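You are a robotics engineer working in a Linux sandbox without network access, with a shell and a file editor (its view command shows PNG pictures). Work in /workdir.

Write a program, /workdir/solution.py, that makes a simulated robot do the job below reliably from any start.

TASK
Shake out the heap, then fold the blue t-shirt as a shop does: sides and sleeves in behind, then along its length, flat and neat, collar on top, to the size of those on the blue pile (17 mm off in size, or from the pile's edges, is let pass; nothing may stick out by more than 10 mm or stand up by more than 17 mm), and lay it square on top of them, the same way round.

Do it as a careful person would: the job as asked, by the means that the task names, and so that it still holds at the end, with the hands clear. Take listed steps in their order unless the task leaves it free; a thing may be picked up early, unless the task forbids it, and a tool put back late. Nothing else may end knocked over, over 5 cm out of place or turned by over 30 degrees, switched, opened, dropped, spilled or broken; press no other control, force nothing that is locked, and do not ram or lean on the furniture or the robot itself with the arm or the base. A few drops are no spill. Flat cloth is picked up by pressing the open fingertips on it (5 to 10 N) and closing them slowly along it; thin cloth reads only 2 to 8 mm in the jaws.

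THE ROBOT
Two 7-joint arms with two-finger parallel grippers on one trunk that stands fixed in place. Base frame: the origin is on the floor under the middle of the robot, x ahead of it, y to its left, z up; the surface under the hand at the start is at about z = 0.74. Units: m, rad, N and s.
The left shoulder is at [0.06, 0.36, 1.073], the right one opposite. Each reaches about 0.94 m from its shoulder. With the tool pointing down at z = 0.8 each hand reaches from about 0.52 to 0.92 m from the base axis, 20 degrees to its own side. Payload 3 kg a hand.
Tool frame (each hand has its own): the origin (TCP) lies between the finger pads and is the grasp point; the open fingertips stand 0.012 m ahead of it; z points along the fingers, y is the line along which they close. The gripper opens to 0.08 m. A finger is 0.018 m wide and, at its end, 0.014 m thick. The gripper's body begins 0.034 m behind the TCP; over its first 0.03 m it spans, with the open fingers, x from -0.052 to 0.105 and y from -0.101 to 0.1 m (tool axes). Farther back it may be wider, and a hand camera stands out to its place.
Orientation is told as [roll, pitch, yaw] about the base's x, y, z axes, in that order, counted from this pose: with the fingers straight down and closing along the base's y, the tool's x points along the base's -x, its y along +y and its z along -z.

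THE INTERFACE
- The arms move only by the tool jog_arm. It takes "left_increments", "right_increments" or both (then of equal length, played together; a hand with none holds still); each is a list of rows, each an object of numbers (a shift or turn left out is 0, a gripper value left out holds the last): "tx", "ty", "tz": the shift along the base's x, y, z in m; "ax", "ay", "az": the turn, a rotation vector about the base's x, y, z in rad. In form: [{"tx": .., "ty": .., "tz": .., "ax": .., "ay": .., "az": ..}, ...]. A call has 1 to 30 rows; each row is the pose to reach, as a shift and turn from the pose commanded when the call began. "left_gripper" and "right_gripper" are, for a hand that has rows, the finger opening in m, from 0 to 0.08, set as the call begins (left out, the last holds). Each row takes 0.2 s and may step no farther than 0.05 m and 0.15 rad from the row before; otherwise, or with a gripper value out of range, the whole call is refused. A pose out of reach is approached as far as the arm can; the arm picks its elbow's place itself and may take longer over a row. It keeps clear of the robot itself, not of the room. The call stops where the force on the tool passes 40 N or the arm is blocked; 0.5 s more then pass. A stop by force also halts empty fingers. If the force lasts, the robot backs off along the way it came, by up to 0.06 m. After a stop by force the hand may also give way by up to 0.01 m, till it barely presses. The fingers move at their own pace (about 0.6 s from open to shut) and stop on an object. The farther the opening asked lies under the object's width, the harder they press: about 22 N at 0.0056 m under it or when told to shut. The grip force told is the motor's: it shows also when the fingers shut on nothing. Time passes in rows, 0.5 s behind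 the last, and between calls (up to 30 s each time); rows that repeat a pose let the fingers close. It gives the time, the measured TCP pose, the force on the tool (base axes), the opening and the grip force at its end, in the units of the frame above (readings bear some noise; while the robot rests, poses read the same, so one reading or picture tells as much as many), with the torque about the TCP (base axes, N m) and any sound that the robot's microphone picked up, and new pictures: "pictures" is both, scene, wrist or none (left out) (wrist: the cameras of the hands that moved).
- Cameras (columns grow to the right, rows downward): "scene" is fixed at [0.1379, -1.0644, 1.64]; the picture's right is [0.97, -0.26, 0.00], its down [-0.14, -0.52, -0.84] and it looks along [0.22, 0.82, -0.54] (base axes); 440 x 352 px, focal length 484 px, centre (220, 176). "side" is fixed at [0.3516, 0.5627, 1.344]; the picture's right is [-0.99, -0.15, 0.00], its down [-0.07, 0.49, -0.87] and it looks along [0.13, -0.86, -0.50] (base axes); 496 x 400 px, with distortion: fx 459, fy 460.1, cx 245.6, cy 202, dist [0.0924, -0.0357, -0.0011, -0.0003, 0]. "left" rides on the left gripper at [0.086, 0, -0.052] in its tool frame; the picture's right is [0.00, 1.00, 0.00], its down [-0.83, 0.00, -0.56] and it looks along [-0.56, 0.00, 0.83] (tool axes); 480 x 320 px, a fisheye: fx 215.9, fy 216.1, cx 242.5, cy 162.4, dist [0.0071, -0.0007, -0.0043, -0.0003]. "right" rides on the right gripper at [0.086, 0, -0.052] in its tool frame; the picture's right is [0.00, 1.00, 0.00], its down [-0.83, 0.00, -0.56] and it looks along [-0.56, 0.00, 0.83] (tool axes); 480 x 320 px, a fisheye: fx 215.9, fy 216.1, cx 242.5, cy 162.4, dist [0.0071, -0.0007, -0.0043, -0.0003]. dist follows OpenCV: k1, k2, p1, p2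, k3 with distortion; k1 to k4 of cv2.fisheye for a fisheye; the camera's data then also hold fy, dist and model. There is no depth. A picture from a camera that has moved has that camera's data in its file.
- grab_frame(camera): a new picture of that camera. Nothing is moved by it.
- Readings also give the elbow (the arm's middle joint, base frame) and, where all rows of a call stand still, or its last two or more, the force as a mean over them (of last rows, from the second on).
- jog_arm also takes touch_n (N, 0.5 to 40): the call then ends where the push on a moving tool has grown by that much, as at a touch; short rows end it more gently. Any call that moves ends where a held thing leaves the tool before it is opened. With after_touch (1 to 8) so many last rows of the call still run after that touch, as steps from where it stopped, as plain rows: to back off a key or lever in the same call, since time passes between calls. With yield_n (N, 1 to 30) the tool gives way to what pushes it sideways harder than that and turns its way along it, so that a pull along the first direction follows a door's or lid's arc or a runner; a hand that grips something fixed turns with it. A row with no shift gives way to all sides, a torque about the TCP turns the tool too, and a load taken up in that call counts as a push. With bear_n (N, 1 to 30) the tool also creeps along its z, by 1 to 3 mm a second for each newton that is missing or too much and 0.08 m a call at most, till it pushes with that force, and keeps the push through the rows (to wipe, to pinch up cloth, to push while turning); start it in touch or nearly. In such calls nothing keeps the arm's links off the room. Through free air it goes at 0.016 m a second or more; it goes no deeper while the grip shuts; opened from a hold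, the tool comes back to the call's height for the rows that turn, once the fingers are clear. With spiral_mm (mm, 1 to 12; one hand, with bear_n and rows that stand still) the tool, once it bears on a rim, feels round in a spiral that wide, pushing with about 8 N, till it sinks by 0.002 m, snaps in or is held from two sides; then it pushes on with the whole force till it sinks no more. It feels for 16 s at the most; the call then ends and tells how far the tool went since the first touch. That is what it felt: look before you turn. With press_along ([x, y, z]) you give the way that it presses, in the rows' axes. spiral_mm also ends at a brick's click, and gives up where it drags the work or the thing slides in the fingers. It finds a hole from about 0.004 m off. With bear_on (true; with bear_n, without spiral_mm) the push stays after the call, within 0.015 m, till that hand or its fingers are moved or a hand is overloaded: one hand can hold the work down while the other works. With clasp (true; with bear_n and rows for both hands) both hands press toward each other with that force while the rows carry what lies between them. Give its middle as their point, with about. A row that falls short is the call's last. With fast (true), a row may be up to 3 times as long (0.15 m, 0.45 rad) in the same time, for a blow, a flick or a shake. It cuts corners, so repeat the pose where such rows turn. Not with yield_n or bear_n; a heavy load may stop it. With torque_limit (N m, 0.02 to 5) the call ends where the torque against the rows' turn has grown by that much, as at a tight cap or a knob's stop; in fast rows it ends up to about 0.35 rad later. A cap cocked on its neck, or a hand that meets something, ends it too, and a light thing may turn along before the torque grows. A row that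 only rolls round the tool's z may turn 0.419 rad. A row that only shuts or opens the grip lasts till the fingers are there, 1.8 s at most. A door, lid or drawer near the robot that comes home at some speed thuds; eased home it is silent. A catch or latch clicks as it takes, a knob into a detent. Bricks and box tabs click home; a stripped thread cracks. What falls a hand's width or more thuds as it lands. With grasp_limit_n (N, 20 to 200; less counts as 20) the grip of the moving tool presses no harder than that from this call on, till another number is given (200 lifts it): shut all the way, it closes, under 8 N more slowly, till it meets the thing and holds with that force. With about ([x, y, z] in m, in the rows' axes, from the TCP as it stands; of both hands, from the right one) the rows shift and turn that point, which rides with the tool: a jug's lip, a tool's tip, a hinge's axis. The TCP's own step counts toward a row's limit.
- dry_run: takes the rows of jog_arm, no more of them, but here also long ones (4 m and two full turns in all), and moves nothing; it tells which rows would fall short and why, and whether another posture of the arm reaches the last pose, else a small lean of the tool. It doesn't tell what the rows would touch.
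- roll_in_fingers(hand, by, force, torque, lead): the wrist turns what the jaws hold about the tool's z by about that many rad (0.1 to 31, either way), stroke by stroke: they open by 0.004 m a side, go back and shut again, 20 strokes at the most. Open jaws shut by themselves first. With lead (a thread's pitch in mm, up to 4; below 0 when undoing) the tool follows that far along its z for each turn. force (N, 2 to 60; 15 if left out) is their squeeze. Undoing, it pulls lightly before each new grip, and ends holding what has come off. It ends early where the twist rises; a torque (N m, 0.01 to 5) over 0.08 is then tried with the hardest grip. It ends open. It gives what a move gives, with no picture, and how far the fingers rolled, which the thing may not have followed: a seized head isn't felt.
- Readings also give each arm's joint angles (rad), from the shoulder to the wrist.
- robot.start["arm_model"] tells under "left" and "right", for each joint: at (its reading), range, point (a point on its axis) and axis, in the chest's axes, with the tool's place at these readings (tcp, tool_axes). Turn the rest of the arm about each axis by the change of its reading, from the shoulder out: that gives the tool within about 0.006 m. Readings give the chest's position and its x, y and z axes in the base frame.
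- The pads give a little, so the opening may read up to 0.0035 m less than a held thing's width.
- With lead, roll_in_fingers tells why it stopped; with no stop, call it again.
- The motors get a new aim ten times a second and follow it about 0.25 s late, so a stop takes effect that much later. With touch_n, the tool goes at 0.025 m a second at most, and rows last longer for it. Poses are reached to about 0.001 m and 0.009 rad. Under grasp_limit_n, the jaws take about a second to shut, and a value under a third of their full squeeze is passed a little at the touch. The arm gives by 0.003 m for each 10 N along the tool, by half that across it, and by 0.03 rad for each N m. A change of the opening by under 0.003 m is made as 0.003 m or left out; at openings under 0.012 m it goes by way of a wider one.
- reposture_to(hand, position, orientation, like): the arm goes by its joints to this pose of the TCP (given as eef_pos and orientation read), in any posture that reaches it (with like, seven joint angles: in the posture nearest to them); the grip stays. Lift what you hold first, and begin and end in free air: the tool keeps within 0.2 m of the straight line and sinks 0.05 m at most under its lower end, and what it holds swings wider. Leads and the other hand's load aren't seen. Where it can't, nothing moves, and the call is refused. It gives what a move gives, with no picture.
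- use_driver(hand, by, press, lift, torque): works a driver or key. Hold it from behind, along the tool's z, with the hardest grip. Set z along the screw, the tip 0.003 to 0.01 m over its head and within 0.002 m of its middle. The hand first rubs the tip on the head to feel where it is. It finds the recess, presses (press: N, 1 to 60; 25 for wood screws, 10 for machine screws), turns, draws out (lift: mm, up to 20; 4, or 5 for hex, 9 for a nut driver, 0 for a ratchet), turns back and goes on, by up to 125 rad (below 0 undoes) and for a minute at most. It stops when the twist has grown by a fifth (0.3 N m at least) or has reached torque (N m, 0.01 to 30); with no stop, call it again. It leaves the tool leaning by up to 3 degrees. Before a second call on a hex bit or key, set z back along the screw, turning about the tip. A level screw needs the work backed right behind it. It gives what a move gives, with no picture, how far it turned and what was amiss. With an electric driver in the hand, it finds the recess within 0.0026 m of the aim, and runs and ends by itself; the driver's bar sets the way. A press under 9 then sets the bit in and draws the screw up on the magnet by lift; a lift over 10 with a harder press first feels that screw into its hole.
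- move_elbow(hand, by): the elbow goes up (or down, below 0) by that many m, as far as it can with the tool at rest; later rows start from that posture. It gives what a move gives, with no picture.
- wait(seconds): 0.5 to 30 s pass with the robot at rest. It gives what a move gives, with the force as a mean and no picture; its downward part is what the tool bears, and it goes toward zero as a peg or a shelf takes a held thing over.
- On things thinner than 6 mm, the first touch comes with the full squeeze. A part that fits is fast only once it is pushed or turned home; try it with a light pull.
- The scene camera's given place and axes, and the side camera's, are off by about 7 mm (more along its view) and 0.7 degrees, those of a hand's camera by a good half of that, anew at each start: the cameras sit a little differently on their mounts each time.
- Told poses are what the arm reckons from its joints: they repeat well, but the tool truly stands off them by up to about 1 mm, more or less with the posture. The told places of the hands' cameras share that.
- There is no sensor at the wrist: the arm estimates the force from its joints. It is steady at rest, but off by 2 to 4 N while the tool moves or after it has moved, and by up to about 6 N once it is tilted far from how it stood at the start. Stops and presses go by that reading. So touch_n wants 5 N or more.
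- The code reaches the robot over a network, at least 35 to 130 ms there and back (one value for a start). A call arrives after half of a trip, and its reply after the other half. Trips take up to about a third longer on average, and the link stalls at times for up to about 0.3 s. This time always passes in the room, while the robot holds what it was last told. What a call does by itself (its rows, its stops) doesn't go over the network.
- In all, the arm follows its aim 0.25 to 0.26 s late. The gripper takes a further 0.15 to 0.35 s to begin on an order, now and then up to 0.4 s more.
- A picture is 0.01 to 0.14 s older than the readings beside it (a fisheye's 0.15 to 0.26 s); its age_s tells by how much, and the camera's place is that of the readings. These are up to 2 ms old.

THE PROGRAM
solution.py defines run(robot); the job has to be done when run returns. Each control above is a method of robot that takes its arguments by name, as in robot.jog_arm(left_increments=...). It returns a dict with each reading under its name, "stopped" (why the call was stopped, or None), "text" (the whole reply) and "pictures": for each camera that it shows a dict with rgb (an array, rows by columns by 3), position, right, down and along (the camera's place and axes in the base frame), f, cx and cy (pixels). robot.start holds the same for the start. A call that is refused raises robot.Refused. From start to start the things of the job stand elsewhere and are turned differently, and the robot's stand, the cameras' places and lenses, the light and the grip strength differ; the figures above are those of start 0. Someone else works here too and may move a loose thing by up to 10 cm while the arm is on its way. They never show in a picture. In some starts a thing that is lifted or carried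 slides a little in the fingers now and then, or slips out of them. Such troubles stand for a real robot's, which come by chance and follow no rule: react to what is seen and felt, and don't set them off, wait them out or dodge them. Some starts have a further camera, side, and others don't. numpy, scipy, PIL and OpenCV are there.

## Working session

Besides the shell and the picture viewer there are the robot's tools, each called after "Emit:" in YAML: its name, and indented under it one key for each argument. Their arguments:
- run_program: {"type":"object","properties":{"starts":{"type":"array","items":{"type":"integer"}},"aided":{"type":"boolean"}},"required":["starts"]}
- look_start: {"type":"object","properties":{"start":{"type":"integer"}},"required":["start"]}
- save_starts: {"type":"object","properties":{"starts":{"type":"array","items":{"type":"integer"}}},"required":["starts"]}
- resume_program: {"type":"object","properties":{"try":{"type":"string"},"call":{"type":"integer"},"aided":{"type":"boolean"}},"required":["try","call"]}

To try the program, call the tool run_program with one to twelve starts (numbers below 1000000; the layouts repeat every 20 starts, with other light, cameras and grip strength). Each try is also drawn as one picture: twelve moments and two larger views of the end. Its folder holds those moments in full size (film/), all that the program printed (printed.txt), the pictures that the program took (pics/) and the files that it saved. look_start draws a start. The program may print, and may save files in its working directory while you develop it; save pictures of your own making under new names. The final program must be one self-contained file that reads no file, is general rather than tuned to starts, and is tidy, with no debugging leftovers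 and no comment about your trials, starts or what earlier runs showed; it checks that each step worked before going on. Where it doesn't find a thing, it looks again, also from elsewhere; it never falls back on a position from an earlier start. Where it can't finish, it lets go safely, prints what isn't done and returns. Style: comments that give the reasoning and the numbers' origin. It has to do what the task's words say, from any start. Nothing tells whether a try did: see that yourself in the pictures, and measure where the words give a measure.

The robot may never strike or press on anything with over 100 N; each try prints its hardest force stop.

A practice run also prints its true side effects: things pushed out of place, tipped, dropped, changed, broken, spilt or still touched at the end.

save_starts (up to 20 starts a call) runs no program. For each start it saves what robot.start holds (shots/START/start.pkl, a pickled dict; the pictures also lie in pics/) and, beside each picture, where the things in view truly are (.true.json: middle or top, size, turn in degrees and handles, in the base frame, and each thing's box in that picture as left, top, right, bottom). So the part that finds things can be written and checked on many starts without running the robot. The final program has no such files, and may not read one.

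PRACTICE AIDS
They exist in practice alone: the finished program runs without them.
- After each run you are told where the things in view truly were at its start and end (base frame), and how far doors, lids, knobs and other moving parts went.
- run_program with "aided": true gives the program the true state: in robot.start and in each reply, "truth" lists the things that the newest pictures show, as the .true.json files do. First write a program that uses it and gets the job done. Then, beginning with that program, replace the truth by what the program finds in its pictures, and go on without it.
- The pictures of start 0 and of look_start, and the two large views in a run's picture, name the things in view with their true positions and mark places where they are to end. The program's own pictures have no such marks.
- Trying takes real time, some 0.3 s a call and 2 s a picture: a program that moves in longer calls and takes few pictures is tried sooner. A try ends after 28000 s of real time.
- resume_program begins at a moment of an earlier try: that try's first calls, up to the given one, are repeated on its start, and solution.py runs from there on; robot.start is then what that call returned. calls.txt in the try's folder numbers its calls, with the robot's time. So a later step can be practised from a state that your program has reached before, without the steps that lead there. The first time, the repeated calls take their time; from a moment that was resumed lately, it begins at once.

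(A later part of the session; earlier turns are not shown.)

```bash
cd /workdir; cat src/a_arms.py src/c_shape.py
```

```text
import itertools

import cv2
import numpy as np
from scipy.ndimage import map_coordinates
from scipy.optimize import least_squares
from scipy.spatial.transform import Rotation

HANDS = ("left", "right")
SIDE = {"left": 1, "right": -1}
OTHER = {"left": "right", "right": "left"}
QUARTER = np.pi / 2
TABLE = 0.74                                # height of the work top, from the task
SHOULDER = np.array([0.06, 0.36, 1.073])    # the left one, from the task


class Setback(Exception):
    """A step did not work out; the job goes on from a fresh look at the table."""


class GiveUp(Exception):
    """The job cannot be finished."""


def unit(vector):
    return np.asarray(vector, float) / np.linalg.norm(vector)


def heading(angle):
    return np.array([np.cos(angle), np.sin(angle)])


def bearing(vector):
    return float(np.arctan2(vector[1], vector[0]))


def leftward(vector):
    return np.array([-vector[1], vector[0]])


def wrap(angle):
    return (angle + np.pi) % (2 * np.pi) - np.pi


# ---------------------------------------------------------------------------------- hand poses
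# A pose is [x, y, z, yaw, lean x, lean y]. At yaw 0 the jaws close along y and the camera sits on
# the robot's side of the hand; the lean tips the fingers from straight down toward that direction.
# Such poses can be blended linearly, and the wrist then turns the way that its joint allows.

FINGERS_DOWN = np.diag([-1.0, 1.0, -1.0])
# The last joint runs from -3.65 to 2.08 rad (arm_model). As yaw, counted from the arm's own
# direction and positive where the camera swings outward, that is this range, less 0.25 each side.
WRIST_RANGE = (-1.83, 3.40)
NEAREST, FARTHEST = 0.18, 0.685     # the wrist's distance from the shoulder, within the elbow's range
# Points on the underside of the gripper's body and of its camera, in tool axes (from the task).
HAND_UNDERSIDE = np.array([[x, y, -0.034] for x in (-0.052, -0.01, 0.035) for y in np.linspace(-0.101, 0.101, 11)]
                          + [[x, y, -0.034] for x in (0.055, 0.075, 0.095, 0.115) for y in (-0.03, 0, 0.03)])


def pose_at(xy, z, yaw=0.0, lean=(0.0, 0.0)):
    return np.array([xy[0], xy[1], z, yaw, lean[0], lean[1]], float)


def tipping(lean):
    return Rotation.from_rotvec([lean[1], -lean[0], 0.0])


def attitude(pose):
    return (tipping(pose[4:]) * Rotation.from_rotvec([0, 0, pose[3]])).as_matrix() @ FINGERS_DOWN


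def from_shoulder(hand, xy):
    return np.asarray(xy[:2]) - SHOULDER[:2] * [1, SIDE[hand]]


def wrist_turn(hand, xy, yaw):
    return -SIDE[hand] * (yaw - bearing(from_shoulder(hand, xy)))


def unwound(hand, xy, yaw):
    """The same yaw, plus the whole turns that bring it nearest to the middle of the wrist's range."""
    offset = wrist_turn(hand, xy, yaw) - np.mean(WRIST_RANGE)
    return yaw - SIDE[hand] * (wrap(offset) - offset)


def wrist_limited(hand, xy, yaw):
    turn = wrist_turn(hand, xy, yaw)
    return yaw - SIDE[hand] * (np.clip(turn, *WRIST_RANGE) - turn)


def wrist_distance(hand, pose):
    """Shoulder to wrist centre, which lies 0.207 m behind the TCP and 0.088 m inward (arm_model)."""
    fingers = attitude(pose)[:, 2]
    flange = pose[:3] - 0.207 * fingers - SHOULDER * [1, SIDE[hand], 1]
    return np.linalg.norm(flange - 0.088 * unit(flange - (flange @ fingers) * fingers))


def within_reach(hand, pose):
    """The pose, leaned just enough to keep the wrist where the elbow's range lets it go."""
    pose = pose.copy()
    outward = unit(from_shoulder(hand, pose))
    for _ in range(45):
        distance = wrist_distance(hand, pose)
        if NEAREST <= distance <= FARTHEST:
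            break
        pose[4:] += 0.015 * outward * (1 if distance > 0.5 else -1)
    return pose


def hands_gap(first, second):
    """The least distance, seen from above, between the bodies of two hands in these poses."""
    first, second = ((pose[:3] + HAND_UNDERSIDE @ attitude(pose).T)[:, :2] for pose in (first, second))
    return np.linalg.norm(first[:, None] - second, axis=-1).min()


def arms_gap(places):
    """How far, seen from above, the nearer hand stays on its own side of the arm that reaches past it."""
    gaps = [np.inf]
    for hand in HANDS:
        arm = unit(from_shoulder(OTHER[hand], places[OTHER[hand]]))
        offset = places[hand][:2] - places[OTHER[hand]][:2]
        if offset @ arm < 0:
            gaps.append(SIDE[hand] * offset @ leftward(arm))
    return min(gaps)


class Arms:
    """Moves the hands through poses, and raises Setback where they do not get there."""

    def __init__(self, robot):
        self.robot = robot
        self.state = dict(robot.start)

    def call(self, name, **arguments):
        try:
            reply = getattr(self.robot, name)(**arguments)
        except self.robot.Refused as refusal:
            raise Setback(f"{name} was refused: {refusal}") from refusal
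        self.state.update(reply)
        return reply

    def attitude(self, hand):
        return Rotation.from_euler("xyz", self.state[hand + "_orientation"]).as_matrix() @ FINGERS_DOWN

    def pose(self, hand):
        position, axes = self.state[hand + "_eef_pos"], self.attitude(hand)
        lean = axes[:2, 2] / np.sinc(np.arccos(np.clip(-axes[2, 2], -1, 1)) / np.pi)
        yaw = bearing(-tipping(lean).inv().apply(axes[:, 0]))
        return pose_at(position, position[2], unwound(hand, position, yaw), lean)

    def holds(self, hand):
        # Empty jaws shut to 0.5 mm or less; cloth keeps them 2 mm or more apart.
        return 0.001 < self.state[hand + "_width"] < 0.025

    def rows(self, hand, poses):
        start, axes = self.pose(hand)[:3], self.attitude(hand)
        steps = [np.r_[pose[:3] - start, Rotation.from_matrix(attitude(pose) @ axes.T).as_rotvec()]
                 for pose in poses]
        return [dict(zip(("tx", "ty", "tz", "ax", "ay", "az"), step.tolist())) for step in steps]

    def follow(self, paths, opening=None, **options):
        """Plays equally long lists of poses, one for each hand that moves."""
        paths = {hand: [within_reach(hand, pose) for pose in path] for hand, path in paths.items()}
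        count, done = len(next(iter(paths.values()))), 0
        while done < count:
            # A call takes 30 rows, and its rotation vectors have to stay short of half a turn.
            end = done + 1
            while end < min(count, done + 30) and all(
                    abs(path[end][3] - path[done][3]) < 2.3 for path in paths.values()):
                end += 1
            arguments = {hand + "_increments": self.rows(hand, path[done:end]) for hand, path in paths.items()}
            if opening is not None:
                arguments.update({hand + "_gripper": opening for hand in paths})
            reply = self.call("jog_arm", **arguments, **options)
            if reply["stopped"]:
                if "touch_n" in options and all(self.holds(hand) for hand in paths):
                    return
                raise Setback(f"a move was stopped: {reply['stopped']}")
            for hand, path in paths.items():
                if "bear_n" not in options and np.linalg.norm(self.pose(hand)[:3] - path[end - 1][:3]) > 0.015:
                    raise Setback(f"the {hand} arm fell short")
            done = end

    def line(self, goals, step=0.04, turn=0.12, start=None):
        """Straight paths to the goal poses, in rows no longer than step (m) and turn (rad)."""
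        start = start or {hand: self.pose(hand) for hand in goals}
        changes = {hand: within_reach(hand, goal) - start[hand] for hand, goal in goals.items()}
        count = int(max(1, *(np.ceil(max(np.linalg.norm(change[:3]) / step, np.linalg.norm(change[3:]) / turn))
                             for change in changes.values())))
        return {hand: [start[hand] + change * (row + 1) / count for row in range(count)]
                for hand, change in changes.items()}

    def move(self, *waypoints, step=0.04, turn=0.12, rest=0, opening=None, **options):
        """Goes through the waypoints (each a dict of hand: pose) without a halt, then rests some rows."""
        paths = {hand: [self.pose(hand)] for hand in waypoints[0]}
        for goals in waypoints:
            leg = self.line(goals, step, turn, {hand: path[-1] for hand, path in paths.items()})
            paths = {hand: path + leg[hand] for hand, path in paths.items()}
        self.follow({hand: path[1:] + path[-1:] * rest for hand, path in paths.items()}, opening, **options)

    def dash(self, *waypoints, **options):
        """A quick move of empty hands through free air."""
        self.move(*waypoints, step=0.09, turn=0.3, fast=True, **options)

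    def shifted(self, hands, shift):
        return {hand: self.pose(hand) + np.r_[shift, 0, 0, 0] for hand in hands}

    def level(self, hands, z):
        return {hand: np.r_[self.pose(hand)[:2], z, self.pose(hand)[3:]] for hand in hands}

    def stay(self, hands, **options):
        self.follow({hand: [self.pose(hand)] for hand in hands}, **options)

    def straighten_elbow(self, hand, always=False):
        """Over many moves the elbow creeps sideways; this puts it back upright, with the hand in place."""
        joints = self.state[hand + "_joint angles"]
        if not always and abs(joints[2]) < 0.35 and abs(joints[4]) < 0.8:
            return
        pose = self.pose(hand)
        swing = -SIDE[hand] * bearing(from_shoulder(hand, pose))
        upright = [swing, 0.1, 0.0, 1.7, 0.0, 1.6, -wrist_turn(hand, pose, pose[3])]
        try:
            self.call("reposture_to", hand=hand, position=list(self.state[hand + "_eef_pos"]),
                      orientation=list(self.state[hand + "_orientation"]), like=[float(a) for a in upright])
        except Setback:
            pass    # nothing has moved, and the present posture still works


# ----------------------------------------------------------------------------- the shirt's shape
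# One half of the flat shirt's outline as (u, v) from the middle of its hem, measured in pictures:
# hem corner, armpit, the two ends of the cuff, shoulder, collar tip and neck.
HALF_SHIRT = np.array([(0.157, 0.0), (0.16, 0.255), (0.205, 0.255), (0.24, 0.335),
                       (0.135, 0.385), (0.052, 0.43), (0.0, 0.42)])
SHIRT = np.vstack([HALF_SHIRT, HALF_SHIRT[-2::-1] * [-1, 1]])
HEM_CORNER, ARMPIT, CUFF_LOW, CUFF_TIP, SHOULDER_TOP, COLLAR_TIP, NECK = HALF_SHIRT


def just_inside(mask, tip, radius=0.028):
    """Where to pinch a tip of the cloth: about 12 mm in from both edges of a square corner."""
    return MAP_XY[mask & (np.linalg.norm(MAP_XY - tip, axis=-1) < radius)].mean(axis=0)


def farthest(points, direction):
    return points[np.argmax(points @ direction)]


def find_hem(shirt):
    """The hem's frame and its corners (left, right), if it lies open: a straight edge of its width
    with a square corner at each end, which no other edge of the shirt has."""
    rim = outline(shirt)
    tips = cv2.approxPolyDP(cv2.convexHull(rim.astype(np.float32)), 0.003, True)[:, 0]
    best, best_score = None, 0
    for left in tips:
        for right in tips:
            half = np.linalg.norm(left - right) / 2
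            if not 0.8 < half / HEM_CORNER[0] < 1.08:
                continue
            hem = Frame((left + right) / 2, leftward(right - left))
            across, along = np.linspace(-1, 1, 15), np.linspace(0.025, 0.12, 6)
            inside = sample(shirt, hem.at(*np.meshgrid(across * (half - 0.022), along))).mean(axis=0).min()
            beside = sample(shirt, hem.at(*np.meshgrid([-half - 0.035, half + 0.035], along))).mean()
            below = sample(shirt, hem.at(across * half, np.full(15, -0.02))).mean()
            score = inside - beside - below
            if score > 0.8 and score + half > best_score:
                best, best_score = (hem, left, right), score + half
    if best is None:
        return None
    hem, *corners = best
    left, right = (farthest(rim[np.linalg.norm(rim - corner, axis=1) < 0.04], side * hem.across - hem.along)
                   for side, corner in zip((1, -1), corners))
    return Frame((left + right) / 2, leftward(right - left)), left, right


def thick_part(shirt):
    """The shirt without its thin tips, which may stand up and are then seen out of place."""
    return blobs(morph(shirt, cv2.MORPH_OPEN, 0.016), 0)[0]


def loose_corner_pairs(shirt, laid):
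    """Pairs of corners to hang a shirt by that was laid down doubled, heading this way; the best first.

    Each pair is one end of the fold and the corner that lies farthest off the fold. If that is a
    cuff, the other cuff is the end over 0.41 m from it; a hem corner shares the hem with the nearer end.
    """
    body = thick_part(shirt)
    tips = cv2.approxPolyDP(cv2.convexHull(outline(body).astype(np.float32)), 0.003, True)[:, 0]
    ends = [farthest(tips, laid + side * leftward(laid)) for side in (1, -1)]
    depth = np.abs((tips - ends[0]) @ leftward(unit(ends[1] - ends[0])))
    # The share of cloth round a tip is 1/4 at a true corner and nears 1/2 along an edge.
    bluntness = np.array([shirt[np.linalg.norm(MAP_XY - tip, axis=-1) < 0.05].mean() for tip in tips])
    loose = tips[np.argmax(np.where(depth > 0.5 * depth.max(), depth - 0.6 * bluntness, -1))]
    nearer, farther = sorted(ends, key=lambda end: np.linalg.norm(end - loose))
    ends = (farther, nearer) if np.linalg.norm(farther - loose) > 0.41 else (nearer, farther)
    # A tip that lies against something can still be taken farther in.
    return [(just_inside(body, end, radius), just_inside(body, loose)) for end in ends for radius in (0.028, 0.05, 0.07)
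            if np.linalg.norm(end - loose) > 0.2]


def along_edges(corners):
    """Points 10 mm apart along a line of (u, v) corners."""
    return np.vstack([np.linspace(start, end, int(np.linalg.norm(end - start) / 0.01), endpoint=False)
                      for start, end in zip(corners, corners[1:])])


def firm_edges(half_widths):
    """The edges that lie as in the pattern whatever the sleeves do: hem, collar, shoulders and sides.

    half_widths gives for each side (1 or -1) how far out the shirt now reaches, once that side is folded.
    """
    points = []
    for side in (1, -1):
        reach = half_widths.get(side, HEM_CORNER[0])
        hem = along_edges(np.array([(0, 0), (reach - 0.02, 0)]))
        top = along_edges(np.array([NECK, COLLAR_TIP, SHOULDER_TOP]))
        points += [hem * [side, 1], top[top[:, 0] < reach - 0.015] * [side, 1]]
        if side not in half_widths:
            points.append(along_edges(np.array([HEM_CORNER, ARMPIT - [0, 0.02]]))[2:] * [side, 1])
    return np.vstack(points)


def settle(shirt, frame, edges):
    """Shifts and turns a frame till these (u, v) points lie on the outline; also gives how far each is inside."""
    depth = clearance(~shirt) - clearance(shirt)
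    depth -= np.sign(depth) * CELL / 2

    def moved(change):
        return Frame(frame.origin + change[:2], heading(bearing(frame.along) + change[2]))

    def misfit(change):
        return map_coordinates(depth, ((moved(change).at(*edges.T) - MAP_ORIGIN) / CELL).T, order=1, mode="nearest")
    # The light pull toward the given frame settles what the edges leave open.
    fit = least_squares(lambda change: np.r_[misfit(change - 1), 0.1 * (change - 1)], np.ones(3),
                        loss="soft_l1", f_scale=0.003, diff_step=1e-3)
    return moved(fit.x - 1), misfit(fit.x - 1)


def flank(shirt, frame, side, stations):
    """How far out to one side the shirt reaches at each of these v."""
    u, v = frame.local(outline(shirt))
    return np.array([np.max(side * u[np.abs(v - station) < 0.01], initial=0) for station in stations])


def sleeve_reach(shirt, frame, side):
    return flank(shirt, frame, side, np.arange(0.29, 0.37, 0.02)).max()


STATIONS = np.arange(0.03, 0.39, 0.02)      # the v at which a strip's width is measured


def strip_axis(shirt, frame):
    """The frame on the middle line of a shirt with both sides folded in, and its two flanks at the stations."""
    offsets = (flank(shirt, frame, 1, STATIONS) - flank(shirt, frame, -1, STATIONS)) / 2
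    slope, offset = np.polyfit(STATIONS, offsets, 1)
    axis = Frame(frame.at(offset, 0), frame.along + slope * frame.across)
    return axis, np.array([flank(shirt, axis, side, STATIONS) for side in (1, -1)])
```

```bash
cd /workdir; cat src/b_eyes.py; cat dev/x3.py dev/x6.py dev/hook.py dev/resume.py
```

```text
# ------------------------------------------------------------------------------------- pictures
# Pictures of the hand cameras are redrawn as maps: the view from straight above onto a level
# plane. A map's rows run along x and its columns along y.

CELL = 0.002    # about one camera pixel from half a metre up
MAP_ORIGIN = np.array([0.12, -0.72])
MAP_XY = MAP_ORIGIN + CELL * np.stack(np.indices((470, 630)), axis=-1)
CAMERA_ON_HAND = np.array([0.086, 0.0, -0.052])     # from the task, in tool axes
CAMERA_SLANT = np.arctan2(0.56, 0.83)               # it looks toward the fingers by this angle
FINGER_ROW = 0.66                                   # share of the picture's rows above the fingers


def camera_over(xy, z, yaw=0.0, tilt=0.25):
    """The hand pose that puts its camera at this place, looking down and ahead by tilt."""
    pose = pose_at(xy, z, yaw, (tilt - CAMERA_SLANT) * heading(yaw))
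    pose[:3] -= attitude(pose) @ CAMERA_ON_HAND
    return pose


def project(picture, points, error):
    """Pixels of base-frame points; error is the mount's shift and turn, in the camera's axes."""
    axes = np.array([picture["right"], picture["down"], picture["along"]])
    local = ((points - picture["position"]) @ axes.T - error[:3]) @ Rotation.from_rotvec(error[3:]).as_matrix()
    radius = np.hypot(local[..., 0], local[..., 1]) + 1e-12
    angle = np.arctan2(radius, local[..., 2])
    scale = angle * np.polyval([*picture["dist"][::-1], 1], angle ** 2) / radius
    return local[..., :2] * scale[..., None] * [picture["f"], picture["fy"]] + [picture["cx"], picture["cy"]]


def disc(diameter):
    size = 2 * int(round(diameter / CELL / 2)) + 1
    return cv2.getStructuringElement(cv2.MORPH_ELLIPSE, (size, size))


def morph(mask, operation, diameter):
    return cv2.morphologyEx(mask.astype(np.uint8), operation, disc(diameter)) > 0


def grown(mask, margin):
    return clearance(mask) <= margin


def clearance(mask):
    """For each cell, the distance to the nearest cell of the mask."""
    return CELL * cv2.distanceTransform((~mask).astype(np.uint8), cv2.DIST_L2, cv2.DIST_MASK_PRECISE)


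def area(mask):
    return mask.sum() * CELL ** 2


def blobs(mask, least_area):
    """The connected parts of a mask that cover least_area (m^2) or more, largest first."""
    _, labels, stats, _ = cv2.connectedComponentsWithStats(mask.astype(np.uint8))
    areas = stats[1:, cv2.CC_STAT_AREA] * CELL ** 2
    return [labels == index + 1 for index in np.argsort(-areas) if areas[index] >= least_area]


def outline(mask):
    """Base-frame points round the largest part of a mask, counter-clockwise from above."""
    contours, _ = cv2.findContours(mask.astype(np.uint8), cv2.RETR_EXTERNAL, cv2.CHAIN_APPROX_NONE)
    return MAP_ORIGIN + CELL * max(contours, key=cv2.contourArea)[:, 0, ::-1]


def polygon_mask(corners):
    cells = np.round((np.asarray(corners) - MAP_ORIGIN)[:, ::-1] / CELL * 16).astype(np.int32)
    return cv2.fillPoly(np.zeros(MAP_XY.shape[:2], np.uint8), [cells], 1, shift=4) > 0


def hull_mask(points):
    return polygon_mask(cv2.convexHull(np.asarray(points, np.float32))[:, 0])


def sample(layer, points):
    cells = np.round((np.asarray(points) - MAP_ORIGIN) / CELL).astype(int)
    cells = np.clip(cells, 0, np.array(layer.shape[:2]) - 1)
    return layer[cells[..., 0], cells[..., 1]]


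class View:
    """One picture as a map at height z, sorted into blue cloth, its white print and bare wood."""

    def __init__(self, picture, error, z):
        self.eye, self.z = np.asarray(picture["position"]), z
        pixels = project(picture, np.dstack([MAP_XY, np.full(MAP_XY.shape[:2], z)]), error).astype(np.float32)
        height, width = picture["rgb"].shape[:2]
        off_centre = np.linalg.norm(pixels - [picture["cx"], picture["cy"]], axis=-1)
        # The fisheye's image circle is as wide as the picture, and dark at its rim.
        self.seen = (pixels[..., 1] > 1) & (pixels[..., 1] < FINGER_ROW * height) & (off_centre < 0.46 * width)
        colour = cv2.remap(picture["rgb"].astype(np.float32), pixels, None, cv2.INTER_LINEAR)
        self.colour = cv2.GaussianBlur(colour, (0, 0), 0.6) + 1
        red, green, blue = np.moveaxis(self.colour, -1, 0)

        # These ratios do not depend on the light's strength. Blueness is about 0.5 on the cloth,
        # -0.4 on wood and near 0 on anything white or grey; the share of green tells wood from
        # red or yellow things, and the cloth from teal ones.
        blueness = (blue - red) / (blue + red)
        hue = (green - blue) / np.maximum(red - blue, 1)
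        warm = self.seen & (blueness < -0.15)
        wood_blueness, wood_hue = (np.median(blueness[warm]), np.median(hue[warm])) if warm.any() else (-0.4, 0.55)
        self.wood = self.seen & (np.abs(blueness / wood_blueness - 1.1) < 0.5) & (np.abs(hue - wood_hue) < 0.22)
        bluish = self.seen & (blue > 1.15 * green)
        core = morph(bluish & (blueness > 0.22), cv2.MORPH_OPEN, 0.006)
        core |= bluish & (blueness > 0.12) & grown(core, 0.04)     # seen aslant, the cloth has a pale sheen
        # Where blue is nearly level with red, a blurred edge is half cloth and half wood.
        blue_cloth = self.seen & grown(core, 0.004) & (blueness > -0.05)

        # The print is what is neither blue nor wood within the cloth's hull, an emblem's radius
        # deep at most; it lies on the outline where a fold crosses it.
        inner, self.cloth = np.zeros_like(core), np.zeros_like(core)
        for blob in blobs(blue_cloth, 0.002):      # anything smaller is some other blue thing
            inner |= hull_mask(outline(blob)) & grown(blob, 0.05)
            self.cloth |= blob
        inner &= self.seen & ~grown(morph(self.wood, cv2.MORPH_OPEN, 0.008), 0.003)
        self.cloth |= inner
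        # The print reflects about four times as much red as the cloth; its edge lies halfway.
        self.white = inner & (red > 2.5 * np.median(red[core])) if core.any() else inner

    def shadow_of(self, corners, top):
        """The cells that a block with this footprint, from the table up to top, covers in the map."""
        scales = [(self.eye[2] - self.z) / (self.eye[2] - z) for z in (TABLE, top)]
        return hull_mask(np.vstack([self.eye[:2] + (corners - self.eye[:2]) * scale for scale in scales]))

    def raised(self, mask, height):
        """Where the cells of a mask lie if what they show stands this much higher than the map."""
        scale = 1 - height / (self.eye[2] - self.z)
        row, column = (1 - scale) * (self.eye[:2] - MAP_ORIGIN) / CELL
        shrink = np.array([[scale, 0, column], [0, scale, row]])
        return cv2.warpAffine(mask.astype(np.uint8), shrink, mask.shape[::-1], flags=cv2.INTER_NEAREST) > 0

    def emblem_near(self, place, within):
        """The middle of the whole, round emblem that lies nearest to place, or None."""
        found = []
        for blob in blobs(morph(self.white, cv2.MORPH_OPEN, 0.04), 0.004):    # the opening drops the lettering
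            rim = outline(blob)
            middle = MAP_XY[polygon_mask(rim)].mean(axis=0)
            radii = np.linalg.norm(rim - middle, axis=1)
            if radii.std() < 0.07 * radii.mean() and self.seen[grown(blob, 0.006)].all():
                found.append((np.linalg.norm(middle - place), tuple(middle)))
        return np.array(min(found)[1]) if found and min(found)[0] < within else None


class Frame:
    """A place and a direction on the table: v runs along a shirt toward its collar, u to v's left."""

    def __init__(self, origin, along):
        self.origin, self.along = np.asarray(origin, float), unit(along)
        self.across = leftward(self.along)

    def at(self, u, v):
        return self.origin + np.multiply.outer(u, self.across) + np.multiply.outer(v, self.along)

    def local(self, points):
        offset = np.asarray(points) - self.origin
        return offset @ self.across, offset @ self.along


class Pile(Frame):
    """The top shirt of the pile, measured in a view from above; the origin is its middle."""

    def __init__(self, view, emblem):
        offset = MAP_XY - emblem
        distance = np.linalg.norm(offset, axis=-1)
        blob = next(part for part in blobs(view.cloth & (distance < 0.19), 0) if sample(part, emblem))
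        rim = outline(blob)
        gap = np.minimum(clearance(blob ^ morph(blob, cv2.MORPH_ERODE, 0.004)), 0.006)

        # A folded shirt is its own mirror image, and the cap on the gaps discounts a heap that touches it.
        def lopsidedness(frame):
            u, v = frame.local(rim)
            return sample(gap, frame.at(-u, v)).mean()
        axis = min((Frame(emblem + shift * leftward(heading(angle)), heading(angle))
                    for angle in np.radians(np.arange(0, 180, 0.5)) for shift in (-0.002, 0, 0.002)),
                   key=lopsidedness)
        # The lettering lies under the emblem, on the side away from the collar.
        lettering = view.white & blob & (distance > 0.055) & (distance < 0.09)
        if lettering.any() and offset[lettering].mean(axis=0) @ axis.along > 0:
            axis = Frame(axis.origin, -axis.along)

        u, v = axis.local(rim)
        flank = (np.abs(v - 0.03) < 0.07) & (np.abs(u) < 0.11)
        middle = np.abs(u) < 0.065
        if not ((flank & (u > 0)).any() and (flank & (u < 0)).any()):
            raise Setback("the pile's sides are hidden")
        left, right = np.median(u[flank & (u > 0)]), np.median(u[flank & (u < 0)])
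        fold, collar = np.median(v[middle & (v < 0)]), v[middle].max()
        super().__init__(axis.at((left + right) / 2, (fold + collar) / 2), axis.along)
        self.width, self.length, self.top, self.emblem = left - right, collar - fold, view.z, emblem

    def corners(self, margin=0.0):
        return self.at((self.width / 2 + margin) * np.array([1, -1, -1, 1]),
                       (self.length / 2 + margin) * np.array([1, 1, -1, -1]))


def shirt_in(views, pile):
    """The mask of the largest piece of cloth beside the pile, or None."""
    cloth = np.any([view.cloth & ~view.shadow_of(pile.corners(0.016), pile.top) for view in views], axis=0)
    # Raised cloth looks wider than it is; where any view shows wood, there is none.
    cloth &= ~np.any([grown(view.wood, 0.003) & ~view.cloth for view in views], axis=0)
    parts = blobs(morph(cloth, cv2.MORPH_OPEN, 0.004), 0.002)
    return polygon_mask(outline(parts[0])) if parts else None


class Table:
    """What lies where on the table, from several views at the table's height."""

    THING = 0.085   # every other thing is taken to be this tall, as a basket or a small bottle is

    def __init__(self, views, pile, earlier=None):
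        hidden = [view.shadow_of(pile.corners(0.016), pile.top) for view in views]
        self.shirt = shirt_in(views, pile)
        self.white = np.any([view.white & ~shadow for view, shadow in zip(views, hidden)], axis=0)
        self.whole = self.shirt is not None and np.any([view.seen for view in views], axis=0)[grown(self.shirt, 0.01)].all()

        if earlier is None:
            top = blobs(morph(np.any([view.wood for view in views], axis=0), cv2.MORPH_OPEN, 0.012), 0)[0]
            depth = top.sum(axis=0)
            free_run = top[:, depth > 0.9 * depth.max()]
            self.edge = MAP_ORIGIN[0] + CELL * np.median(free_run.argmax(axis=0))
            self.wall = MAP_ORIGIN[0] + CELL * (len(top) - 1 - np.median(free_run[::-1].argmax(axis=0)))
        else:
            self.edge, self.wall = earlier.edge, earlier.wall
        beyond = (MAP_XY[..., 0] < self.edge + 0.01) | (MAP_XY[..., 0] > self.wall - 0.02)

        # Each camera reports the things on its own side. A glint on the wood shows in one view
        # only, a real thing in all. What is seen may be a thing's foot or its head, so both count.
        bare = [view.wood | grown(view.cloth, 0.006) | shadow for view, shadow in zip(views, hidden)]
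        bare = [morph(open_, cv2.MORPH_CLOSE, 0.008) & view.seen for view, open_ in zip(views, bare)]
        never_bare = ~np.any(bare, axis=0)
        aside = [np.abs(MAP_XY[..., 1] - view.eye[1]) for view in views]
        found, known = np.zeros_like(beyond), np.zeros_like(beyond)
        for view, open_, distance in zip(views, bare, aside):
            own = view.seen & (distance < np.min(aside, axis=0) + 0.02)
            known |= own
            for part in blobs(own & ~open_ & ~beyond, 0.0001):
                if (part & never_bare).any():
                    found |= part | view.raised(part, self.THING)
        self.things = morph(found, cv2.MORPH_CLOSE, 0.04) | (~known & ~beyond & (earlier.things if earlier else True))

        on_pile = polygon_mask(pile.corners(0.016))
        self.height = np.select([MAP_XY[..., 0] > self.wall - 0.015, grown(self.things, 0.006), on_pile],
                                [1.0, self.THING, pile.top - TABLE + 0.004], 0.0)
        self.hand_room = clearance(self.height >= self.THING)
        self.cloth_room = clearance(self.things | beyond | on_pile)

    def has_room_for(self, pose, opening):
        """Whether a hand in this pose stays off the things, the pile and the wall."""
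        axes = attitude(pose)
        underside = pose[:3] + HAND_UNDERSIDE @ axes.T
        fingers = pose[:2] + np.outer([-1, 0, 1], axes[:2, 1]) * (opening / 2 + 0.014)
        return bool(np.all(underside[:, 2] - TABLE >= np.maximum(sample(self.height, underside[:, :2]), 0.012))
                    and np.all(pose[2] - TABLE >= sample(self.height, fingers)))

    def best_place(self, places, shape):
        """The frame among places that leaves most room round a shape.

        Each row of shape is (u, v, room): a point of the cloth, and the room that a hand needs
        there to pinch it later (0 if none has to).
        """
        u, v, room = np.transpose(shape)

        def margin(place):
            points = place.at(u, v)
            spare = np.minimum(sample(self.cloth_room, points), sample(self.hand_room, points) - room)
            return np.sort(np.minimum(spare, 0.04))[:4] @ [1, 0.3, 0.1, 0.1]
        return max(places, key=margin)


def views(job, tag):
    p = job.pile; log('VIEWS', tag, _N[0])
    job.go({'right': camera_over(p.origin + [0.02, 0], 1.1, tilt=0.2), 'left': job.parked('left')}); job.picture('right')
    job.go({'right': pose_at((0.45, -0.5), 1.1)})
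    job.go({'left': camera_over(p.origin + [0.0, 0.33], 0.93, -QUARTER, 1.25)}); job.picture('left')
    job.go({'left': job.parked('left')})

def run(robot):
    job = Job(robot); job.measure_pile(job.calibrate())
    for attempt in range(2):
        try:
            frame = job.spread_out()
            frame, widths = job.fold_sides(frame); log('    WIDTHS', mm(widths))
            job.fold_length(frame, widths[-3:].mean())
            job.stack(frame)
            hold = job.shared_hold()
            views(job, 'laid')
            p = job.pile
            poses = job.hold_poses(np.r_[p.at(0, -0.09), CLEAR, hold[3], 0.14], NARROW)
            job.go(poses, 0.012)
            job.arms.move(job.arms.level(HANDS, p.top + 0.06)); job.arms.move(job.arms.level(HANDS, p.top + 0.031), step=0.01, rest=2)
            job.arms.move(job.arms.level(HANDS, p.top + 0.07), step=0.01)
            views(job, 'patted')
            return
        except Setback as e:
            log('!!! run', e); job.let_go()
        except OutOfTime: return

def run(robot):
    key = {19: 3, 29: 6, 25: 8}[round(robot.start['time'] / 10)]
    job = resumed(robot, key)
    frame = open_frame(job)
    try: frame, width = job.fold_sides(frame)
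    except Setback:
        frame, f = strip_axis(job.table.shirt, frame); width = np.median(f.sum(0)[STATIONS > 0.22])
    job.fold_length(frame, width)
    job.go({'left': camera_over(frame.at(0, 0.12), 1.05, tilt=0.2), 'right': job.parked('right')}); job.picture('left')
    job.stack(frame)
    views(job, 'laid')


# ---- development logging (not part of the final program)
import time as _time, json as _json
_LOG = open('log.txt', 'w'); _T0 = _time.time(); _N = [0]
def log(*a): print(*a, file=_LOG, flush=True)
_call = Arms.call
def _logged(self, name, **kw):
    try: res = _call(self, name, **kw)
    except Setback as e:
        _N[0] += 1; log(f'[{_N[0]}] REFUSED', e); raise
    _N[0] += 1; s = self.state
    import sys
    f = sys._getframe(1); chain = []
    while f is not None and len(chain) < 8:
        if f.f_code.co_name not in ('follow', 'move', 'dash', 'stay', 'run', '<module>', '<dictcomp>', 'wrapper'): chain.append(f.f_code.co_name)
        if f.f_code.co_name == 'run': break
        f = f.f_back
    if name == 'grab_frame': log(f"[{_N[0]}] snap {kw['camera']} {'<'.join(chain[:3])}")
    else:
        log(f"[{_N[0]}] {'<'.join(chain[:3])} {name if name != 'jog_arm' else ''} t={s['time']} real={_time.time()-_T0:.0f}", *[f"{h[0].upper()}{np.round(self.pose(h), 3).tolist()} w={s[h+'_width']} F={s[h+'_contact_force']}" for h in HANDS if h + '_increments' in kw or kw.get('hand') == h], 'STOP ' + str(res['stopped']) if res.get('stopped') else '')
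        extra = [l for l in res['text'].split('\n') if l and not l.startswith(('time', 'left_', 'right_', 'chest', 'pictures', 'truth', 'left joints', 'right joints', 'stops so'))]
        if extra: log('      TEXT', extra)
        log('      Q', s['left_joint angles'], s['right_joint angles'])
    t = res.get('truth')
    if t and name == 'grab_frame':
        for o in (t['things'] if isinstance(t, dict) else t):
            if 't-shirt' in o['name']: log('   TRUTH', _json.dumps({k: v for k, v in o.items() if k != 'box'}))
    return res
Arms.call = _logged
def overlay(job, tag='', pts=()):
    try:
        T = job.table; V = T._views
        near = np.argmin([np.abs(MAP_XY[..., 1] - v.eye[1]) + 9 * ~v.seen + 1e-3 * i for i, v in enumerate(V)], axis=0)
        im = np.clip(np.take_along_axis(np.stack([v.colour for v in V]), near[None, ..., None], 0)[0], 0, 255).astype(np.uint8)[..., ::-1].copy()
        np.savez_compressed('map_%03d.npz' % _N[0], im=im, shirt=T.shirt if T.shirt is not None else T.things & False, things=T.things, white=T.white, edge=T.edge, middle=job.middle)
    except Exception as e: log('overlay failed', e)
_tinit = Table.__init__
def _tinit2(self, views, *a): self._views = views; _tinit(self, views, *a)
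Table.__init__ = _tinit2
class OutOfTime(Exception): pass
_LIMIT = [3000]
def mm(a): return np.round(1000 * np.asarray(a, float)).astype(int).tolist()
def _wrap(name):
    f = getattr(Job, name)
    def wrapper(self, *a, **k):
        if name in ('shake_out', 'lay_by_corners', 'lay_by_hem') and _time.time() - _T0 > _LIMIT[0]: raise OutOfTime
        if name not in ('look', 'flaws', 'track', 'stretch', 'fold_edge', 'fold_over'): log(f'>>> {name} at call {_N[0]} t={self.arms.state["time"]}', *([a[1], mm(a[2:])] if name == 'draw_in' else []))
        try: r = f(self, *a, **k)
        except Setback as e:
            log(f'!!! {name} at call {_N[0]}: {e}'); raise
        if name == 'look': overlay(self); log(f'=== look at call {_N[0]} area={area(self.table.shirt):.4f}')
        if name == 'calibrate': log('    ERROR', _json.dumps({h: e.round(5).tolist() for h, e in self.error.items()}))
        if name == 'fold_sides': log('    STRIP', mm(r[0].origin), 'width', mm(r[1]), mm(strip_axis(self.table.shirt, r[0])[1].sum(0)))
        if name == 'fold_over': log('    OVER line', mm(a[2]))
        if name == 'stretch': log(f'    -> span {r:.3f}')
        if name == 'measure_pile': log('    PILE', _json.dumps({k: np.round(v, 4).tolist() for k, v in vars(self.pile).items()}))
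        if name == 'flaws': log('    -> flaws', r, mm([np.percentile(abs(a[1]), 90), abs(a[1]).max()]), mm([flank(self.table.shirt, a[0], s, np.arange(0.29, 0.37, 0.02)).max() for s in (1, -1)]))
        if name in ('track', 'spread_out'):
            log('    FRAME', _N[0], mm(r.origin), round(np.degrees(wrap(bearing(r.along) - np.pi)), 1), {k: mm(v) for k, v in a[1].items()} if a else '')
            for s in (1, -1): log('    FLANK', s, mm(flank(self.table.shirt, r, s, np.arange(0.01, 0.41, 0.03))))
        if name == 'fold_edge': log('    FOLD', mm(r[0].origin), round(np.degrees(bearing(r[0].along)), 1), 'width', mm(r[1]), 'at v', mm(a[0].local(r[0].origin)))
        return r
    setattr(Job, name, wrapper)
for _n in 'look flaws track stretch measure_pile calibrate shake_out spread_out lay_by_corners lay_by_hem let_go fold_sides fold_side fold_length fold_edge stack open_sleeve draw_in fold_over'.split():
    if hasattr(Job, _n): _wrap(_n)

def resumed(robot, key):
    """A Job as it was in an earlier try (development only)."""
    S = _STATES[str(key)]; job = Job(robot)
    job.error = {h: np.array(v) for h, v in S['error'].items()}; job.middle = S['middle']
    job.pile = Pile.__new__(Pile); job.pile.__dict__.update({k: (np.array(v) if isinstance(v, list) else v) for k, v in S['pile'].items()})
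    return job
def open_frame(job):
    job.look(); hem = find_hem(job.table.shirt)
    frame, _ = settle(job.table.shirt, hem[0], firm_edges({}))
    return job.track(frame, {})
def views(job, tag):
    p = job.pile; log('VIEWS', tag, _N[0])
    job.go({'right': camera_over(p.origin + [0.02, 0], 1.1, tilt=0.2), 'left': job.parked('left')}); job.picture('right')
    job.go({'right': pose_at((0.45, -0.5), 1.1)})
    job.go({'left': camera_over(p.origin + [0.0, 0.33], 0.93, -QUARTER, 1.25)}); job.picture('left')
    job.go({'left': job.parked('left')})
```

```bash
cd /workdir; ls runs | tail -8; ls runs/027_start6 runs/027_start6/pics | tail -30; cat dev/show6.py; grep -h "TRUTH" runs/027_start6/log.txt | tail -3; cat runs/027_start6/printed.txt | tail -20
```

```text
021_start8
021_start9
022_start3
023_start6
024_start3
025_start6
026_start6
027_start6
233_right.json
233_right.png
244_left.json
244_left.png
245_right.json
245_right.png
256_left.json
256_left.png
257_right.json
257_right.png
259_left.json
259_left.png
260_right.json
260_right.png
271_left.json
271_left.png
274_left.json
274_left.png
275_right.json
275_right.png
277_left.json
277_left.png
278_right.json
278_right.png
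280_right.json
280_right.png
293_right.json
293_right.png
297_left.json
297_left.png
import sys; sys.path[:0]=['/tmp','/workdir/dev']
from onpile import *
import re
rows=[]
for d in sys.argv[1:]:
    d='/workdir/runs/'+d; E,fr,P=info(d); L=open(d+'/log.txt').read()
    snaps=re.findall(r'^\[(\d+)\] snap (\w+) ?(\S*)',L,re.M); fs=sorted(glob.glob(d+'/pics/*.png'))[-len(snaps):]
    n=int(re.findall(r'>>> fold_length at call (\d+)',L)[-1]); k=max(i for i,s in enumerate(snaps) if int(s[0])<=n and s[1]=='left')
    o=np.array(eval(re.findall(r'STRIP (\[[^]]*\])',L)[-1]))/1000
    e,_=ortho(load(fs[k]),E['left'],Frame(o-[0.21,0],(1,0)),0.75,0.24,0.0012)
    k=min(i for i,s in enumerate(snaps) if int(s[0])>n and s[1]=='left')
    c,_=ortho(load(fs[k]),E['left'],Frame(o-[0.09,0],(1,0)),0.755)
    rows.append(np.hstack([e,c,top(d,fs[-2]),side(fs[-1])]))
im=np.vstack(rows); cv2.imwrite('/workdir/view/m.png',im if len(rows)<3 else cv2.resize(im,None,fx=0.6,fy=0.6,interpolation=cv2.INTER_AREA))
   TRUTH {"name": "blue t-shirt", "centre": [0.405, -0.332, 0.798], "corners": [[0.295, -0.384, 0.806], [0.463, -0.457, 0.785], [0.536, -0.278, 0.798], [0.351, -0.225, 0.797]], "top_z": 0.821, "own_corners": [[0.472, -0.339, 0.8], [0.44, -0.357, 0.797], [0.436, -0.349, 0.787], [0.459, -0.26, 0.793]], "lies_open": 0.26, "neck": [0.509, -0.357, 0.783]}
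   TRUTH {"name": "folded blue t-shirt", "centre": [0.424, -0.343, 0.771], "size": [0.189, 0.229, 0.021], "yaw": -109.0, "tilt": 0, "foot_top_z": [0.761, 0.782]}
   TRUTH {"name": "folded blue t-shirt", "centre": [0.433, -0.341, 0.75], "size": [0.189, 0.229, 0.021], "yaw": -112.0, "tilt": 0, "foot_top_z": [0.738, 0.762]}
```

```bash
cd /workdir; cat dev/onpile.py; python3 - <<'E'
import cv2,glob,numpy as np
rows=[]
for d in ('026_start6','027_start6'):
    fs=sorted(glob.glob(f'runs/{d}/pics/*.png'))
    a=cv2.imread(fs[-1]); b=cv2.imread(fs[-2])
    rows.append(np.hstack([cv2.resize(a[40:220,120:360],None,fx=3.5,fy=3.5,interpolation=cv2.INTER_CUBIC),cv2.resize(b[30:210,130:370],None,fx=3.5,fy=3.5,interpolation=cv2.INTER_CUBIC)]))
cv2.imwrite('view/a.png',np.vstack(rows))
E
ls runs/027_start6 runs/027_start6/film
```

```text
import sys; sys.path[:0]=['/tmp','/workdir/dev']
from dv import *
def info(d):
    E=P=None
    for l in open(d+'/log.txt'):
        if 'ERROR' in l: E=json.loads(l.split('ERROR')[1])
        if 'PILE' in l: P=json.loads(l.split('PILE')[1])
    if E is None: E=json.load(open('/workdir/dev/states.json'))[d.split('start')[1]]['error']
    return {h:np.array(v) for h,v in E.items()},Frame(P['origin'],P['along']),P
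def ortho(pic,err,fr,z,half=0.16,res=0.0008):
    g=np.arange(-half,half,res); U,V=np.meshgrid(-g,-g)
    uv=project(pic,np.dstack([fr.at(U,V),np.full(U.shape,z)]),err).astype(np.float32)
    im=cv2.remap(pic['rgb'],uv,None,cv2.INTER_CUBIC)[...,::-1].copy()
    return im,(lambda u,v:(int(round((half-u)/res)),int(round((half-v)/res))))
def top(d,f):
    E,fr,P=info(d); im,px=ortho(load(f),E['right' if 'right' in f else 'left'],fr,0.795)
    T=truth(d,'folded blue t-shirt'); b=np.array([px(*fr.local(p)) for p in box(T)]); cv2.polylines(im,[b],True,(0,255,0),1)
    S=truth(d,'blue t-shirt'); tf=Frame(T['centre'][:2],heading(np.radians(T['yaw']+90)))
    for c in S['corners']: cv2.circle(im,px(*fr.local(c[:2])),2,(0,0,255),-1)
    u,v=tf.local(np.array(S['corners'])[:,:2])
    print(d[-12:],'top',S['top_z'],'corners u,v',np.round(1000*np.c_[u,v]).astype(int).tolist(),'neck',np.round(1000*np.array(tf.local(S['neck'][:2]))),'centre',np.round(1000*np.array(tf.local(S['centre'][:2]))),S['centre'][2])
    cv2.putText(im,d[-12:]+' %.3f'%S['top_z'],(2,12),0,0.45,(0,255,255),1)
    return im
def side(f,h=400):
    im=cv2.imread(f)[40:200,120:360][::-1,::-1]; return cv2.resize(im,None,fx=h/160,fy=h/160,interpolation=cv2.INTER_CUBIC)
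runs/027_start6:
calls.txt
film
film.png
log.txt
map_007.npz
map_010.npz
map_017.npz
map_028.npz
map_039.npz
map_050.npz
map_064.npz
map_081.npz
pics
printed.txt
solution.py

runs/027_start6/film:
00_287s.png
01_303s.png
02_320s.png
03_320s.png
04_337s.png
05_357s.png
06_377s.png
07_399s.png
08_424s.png
09_424s.png
10_448s.png
11_450s.png
```

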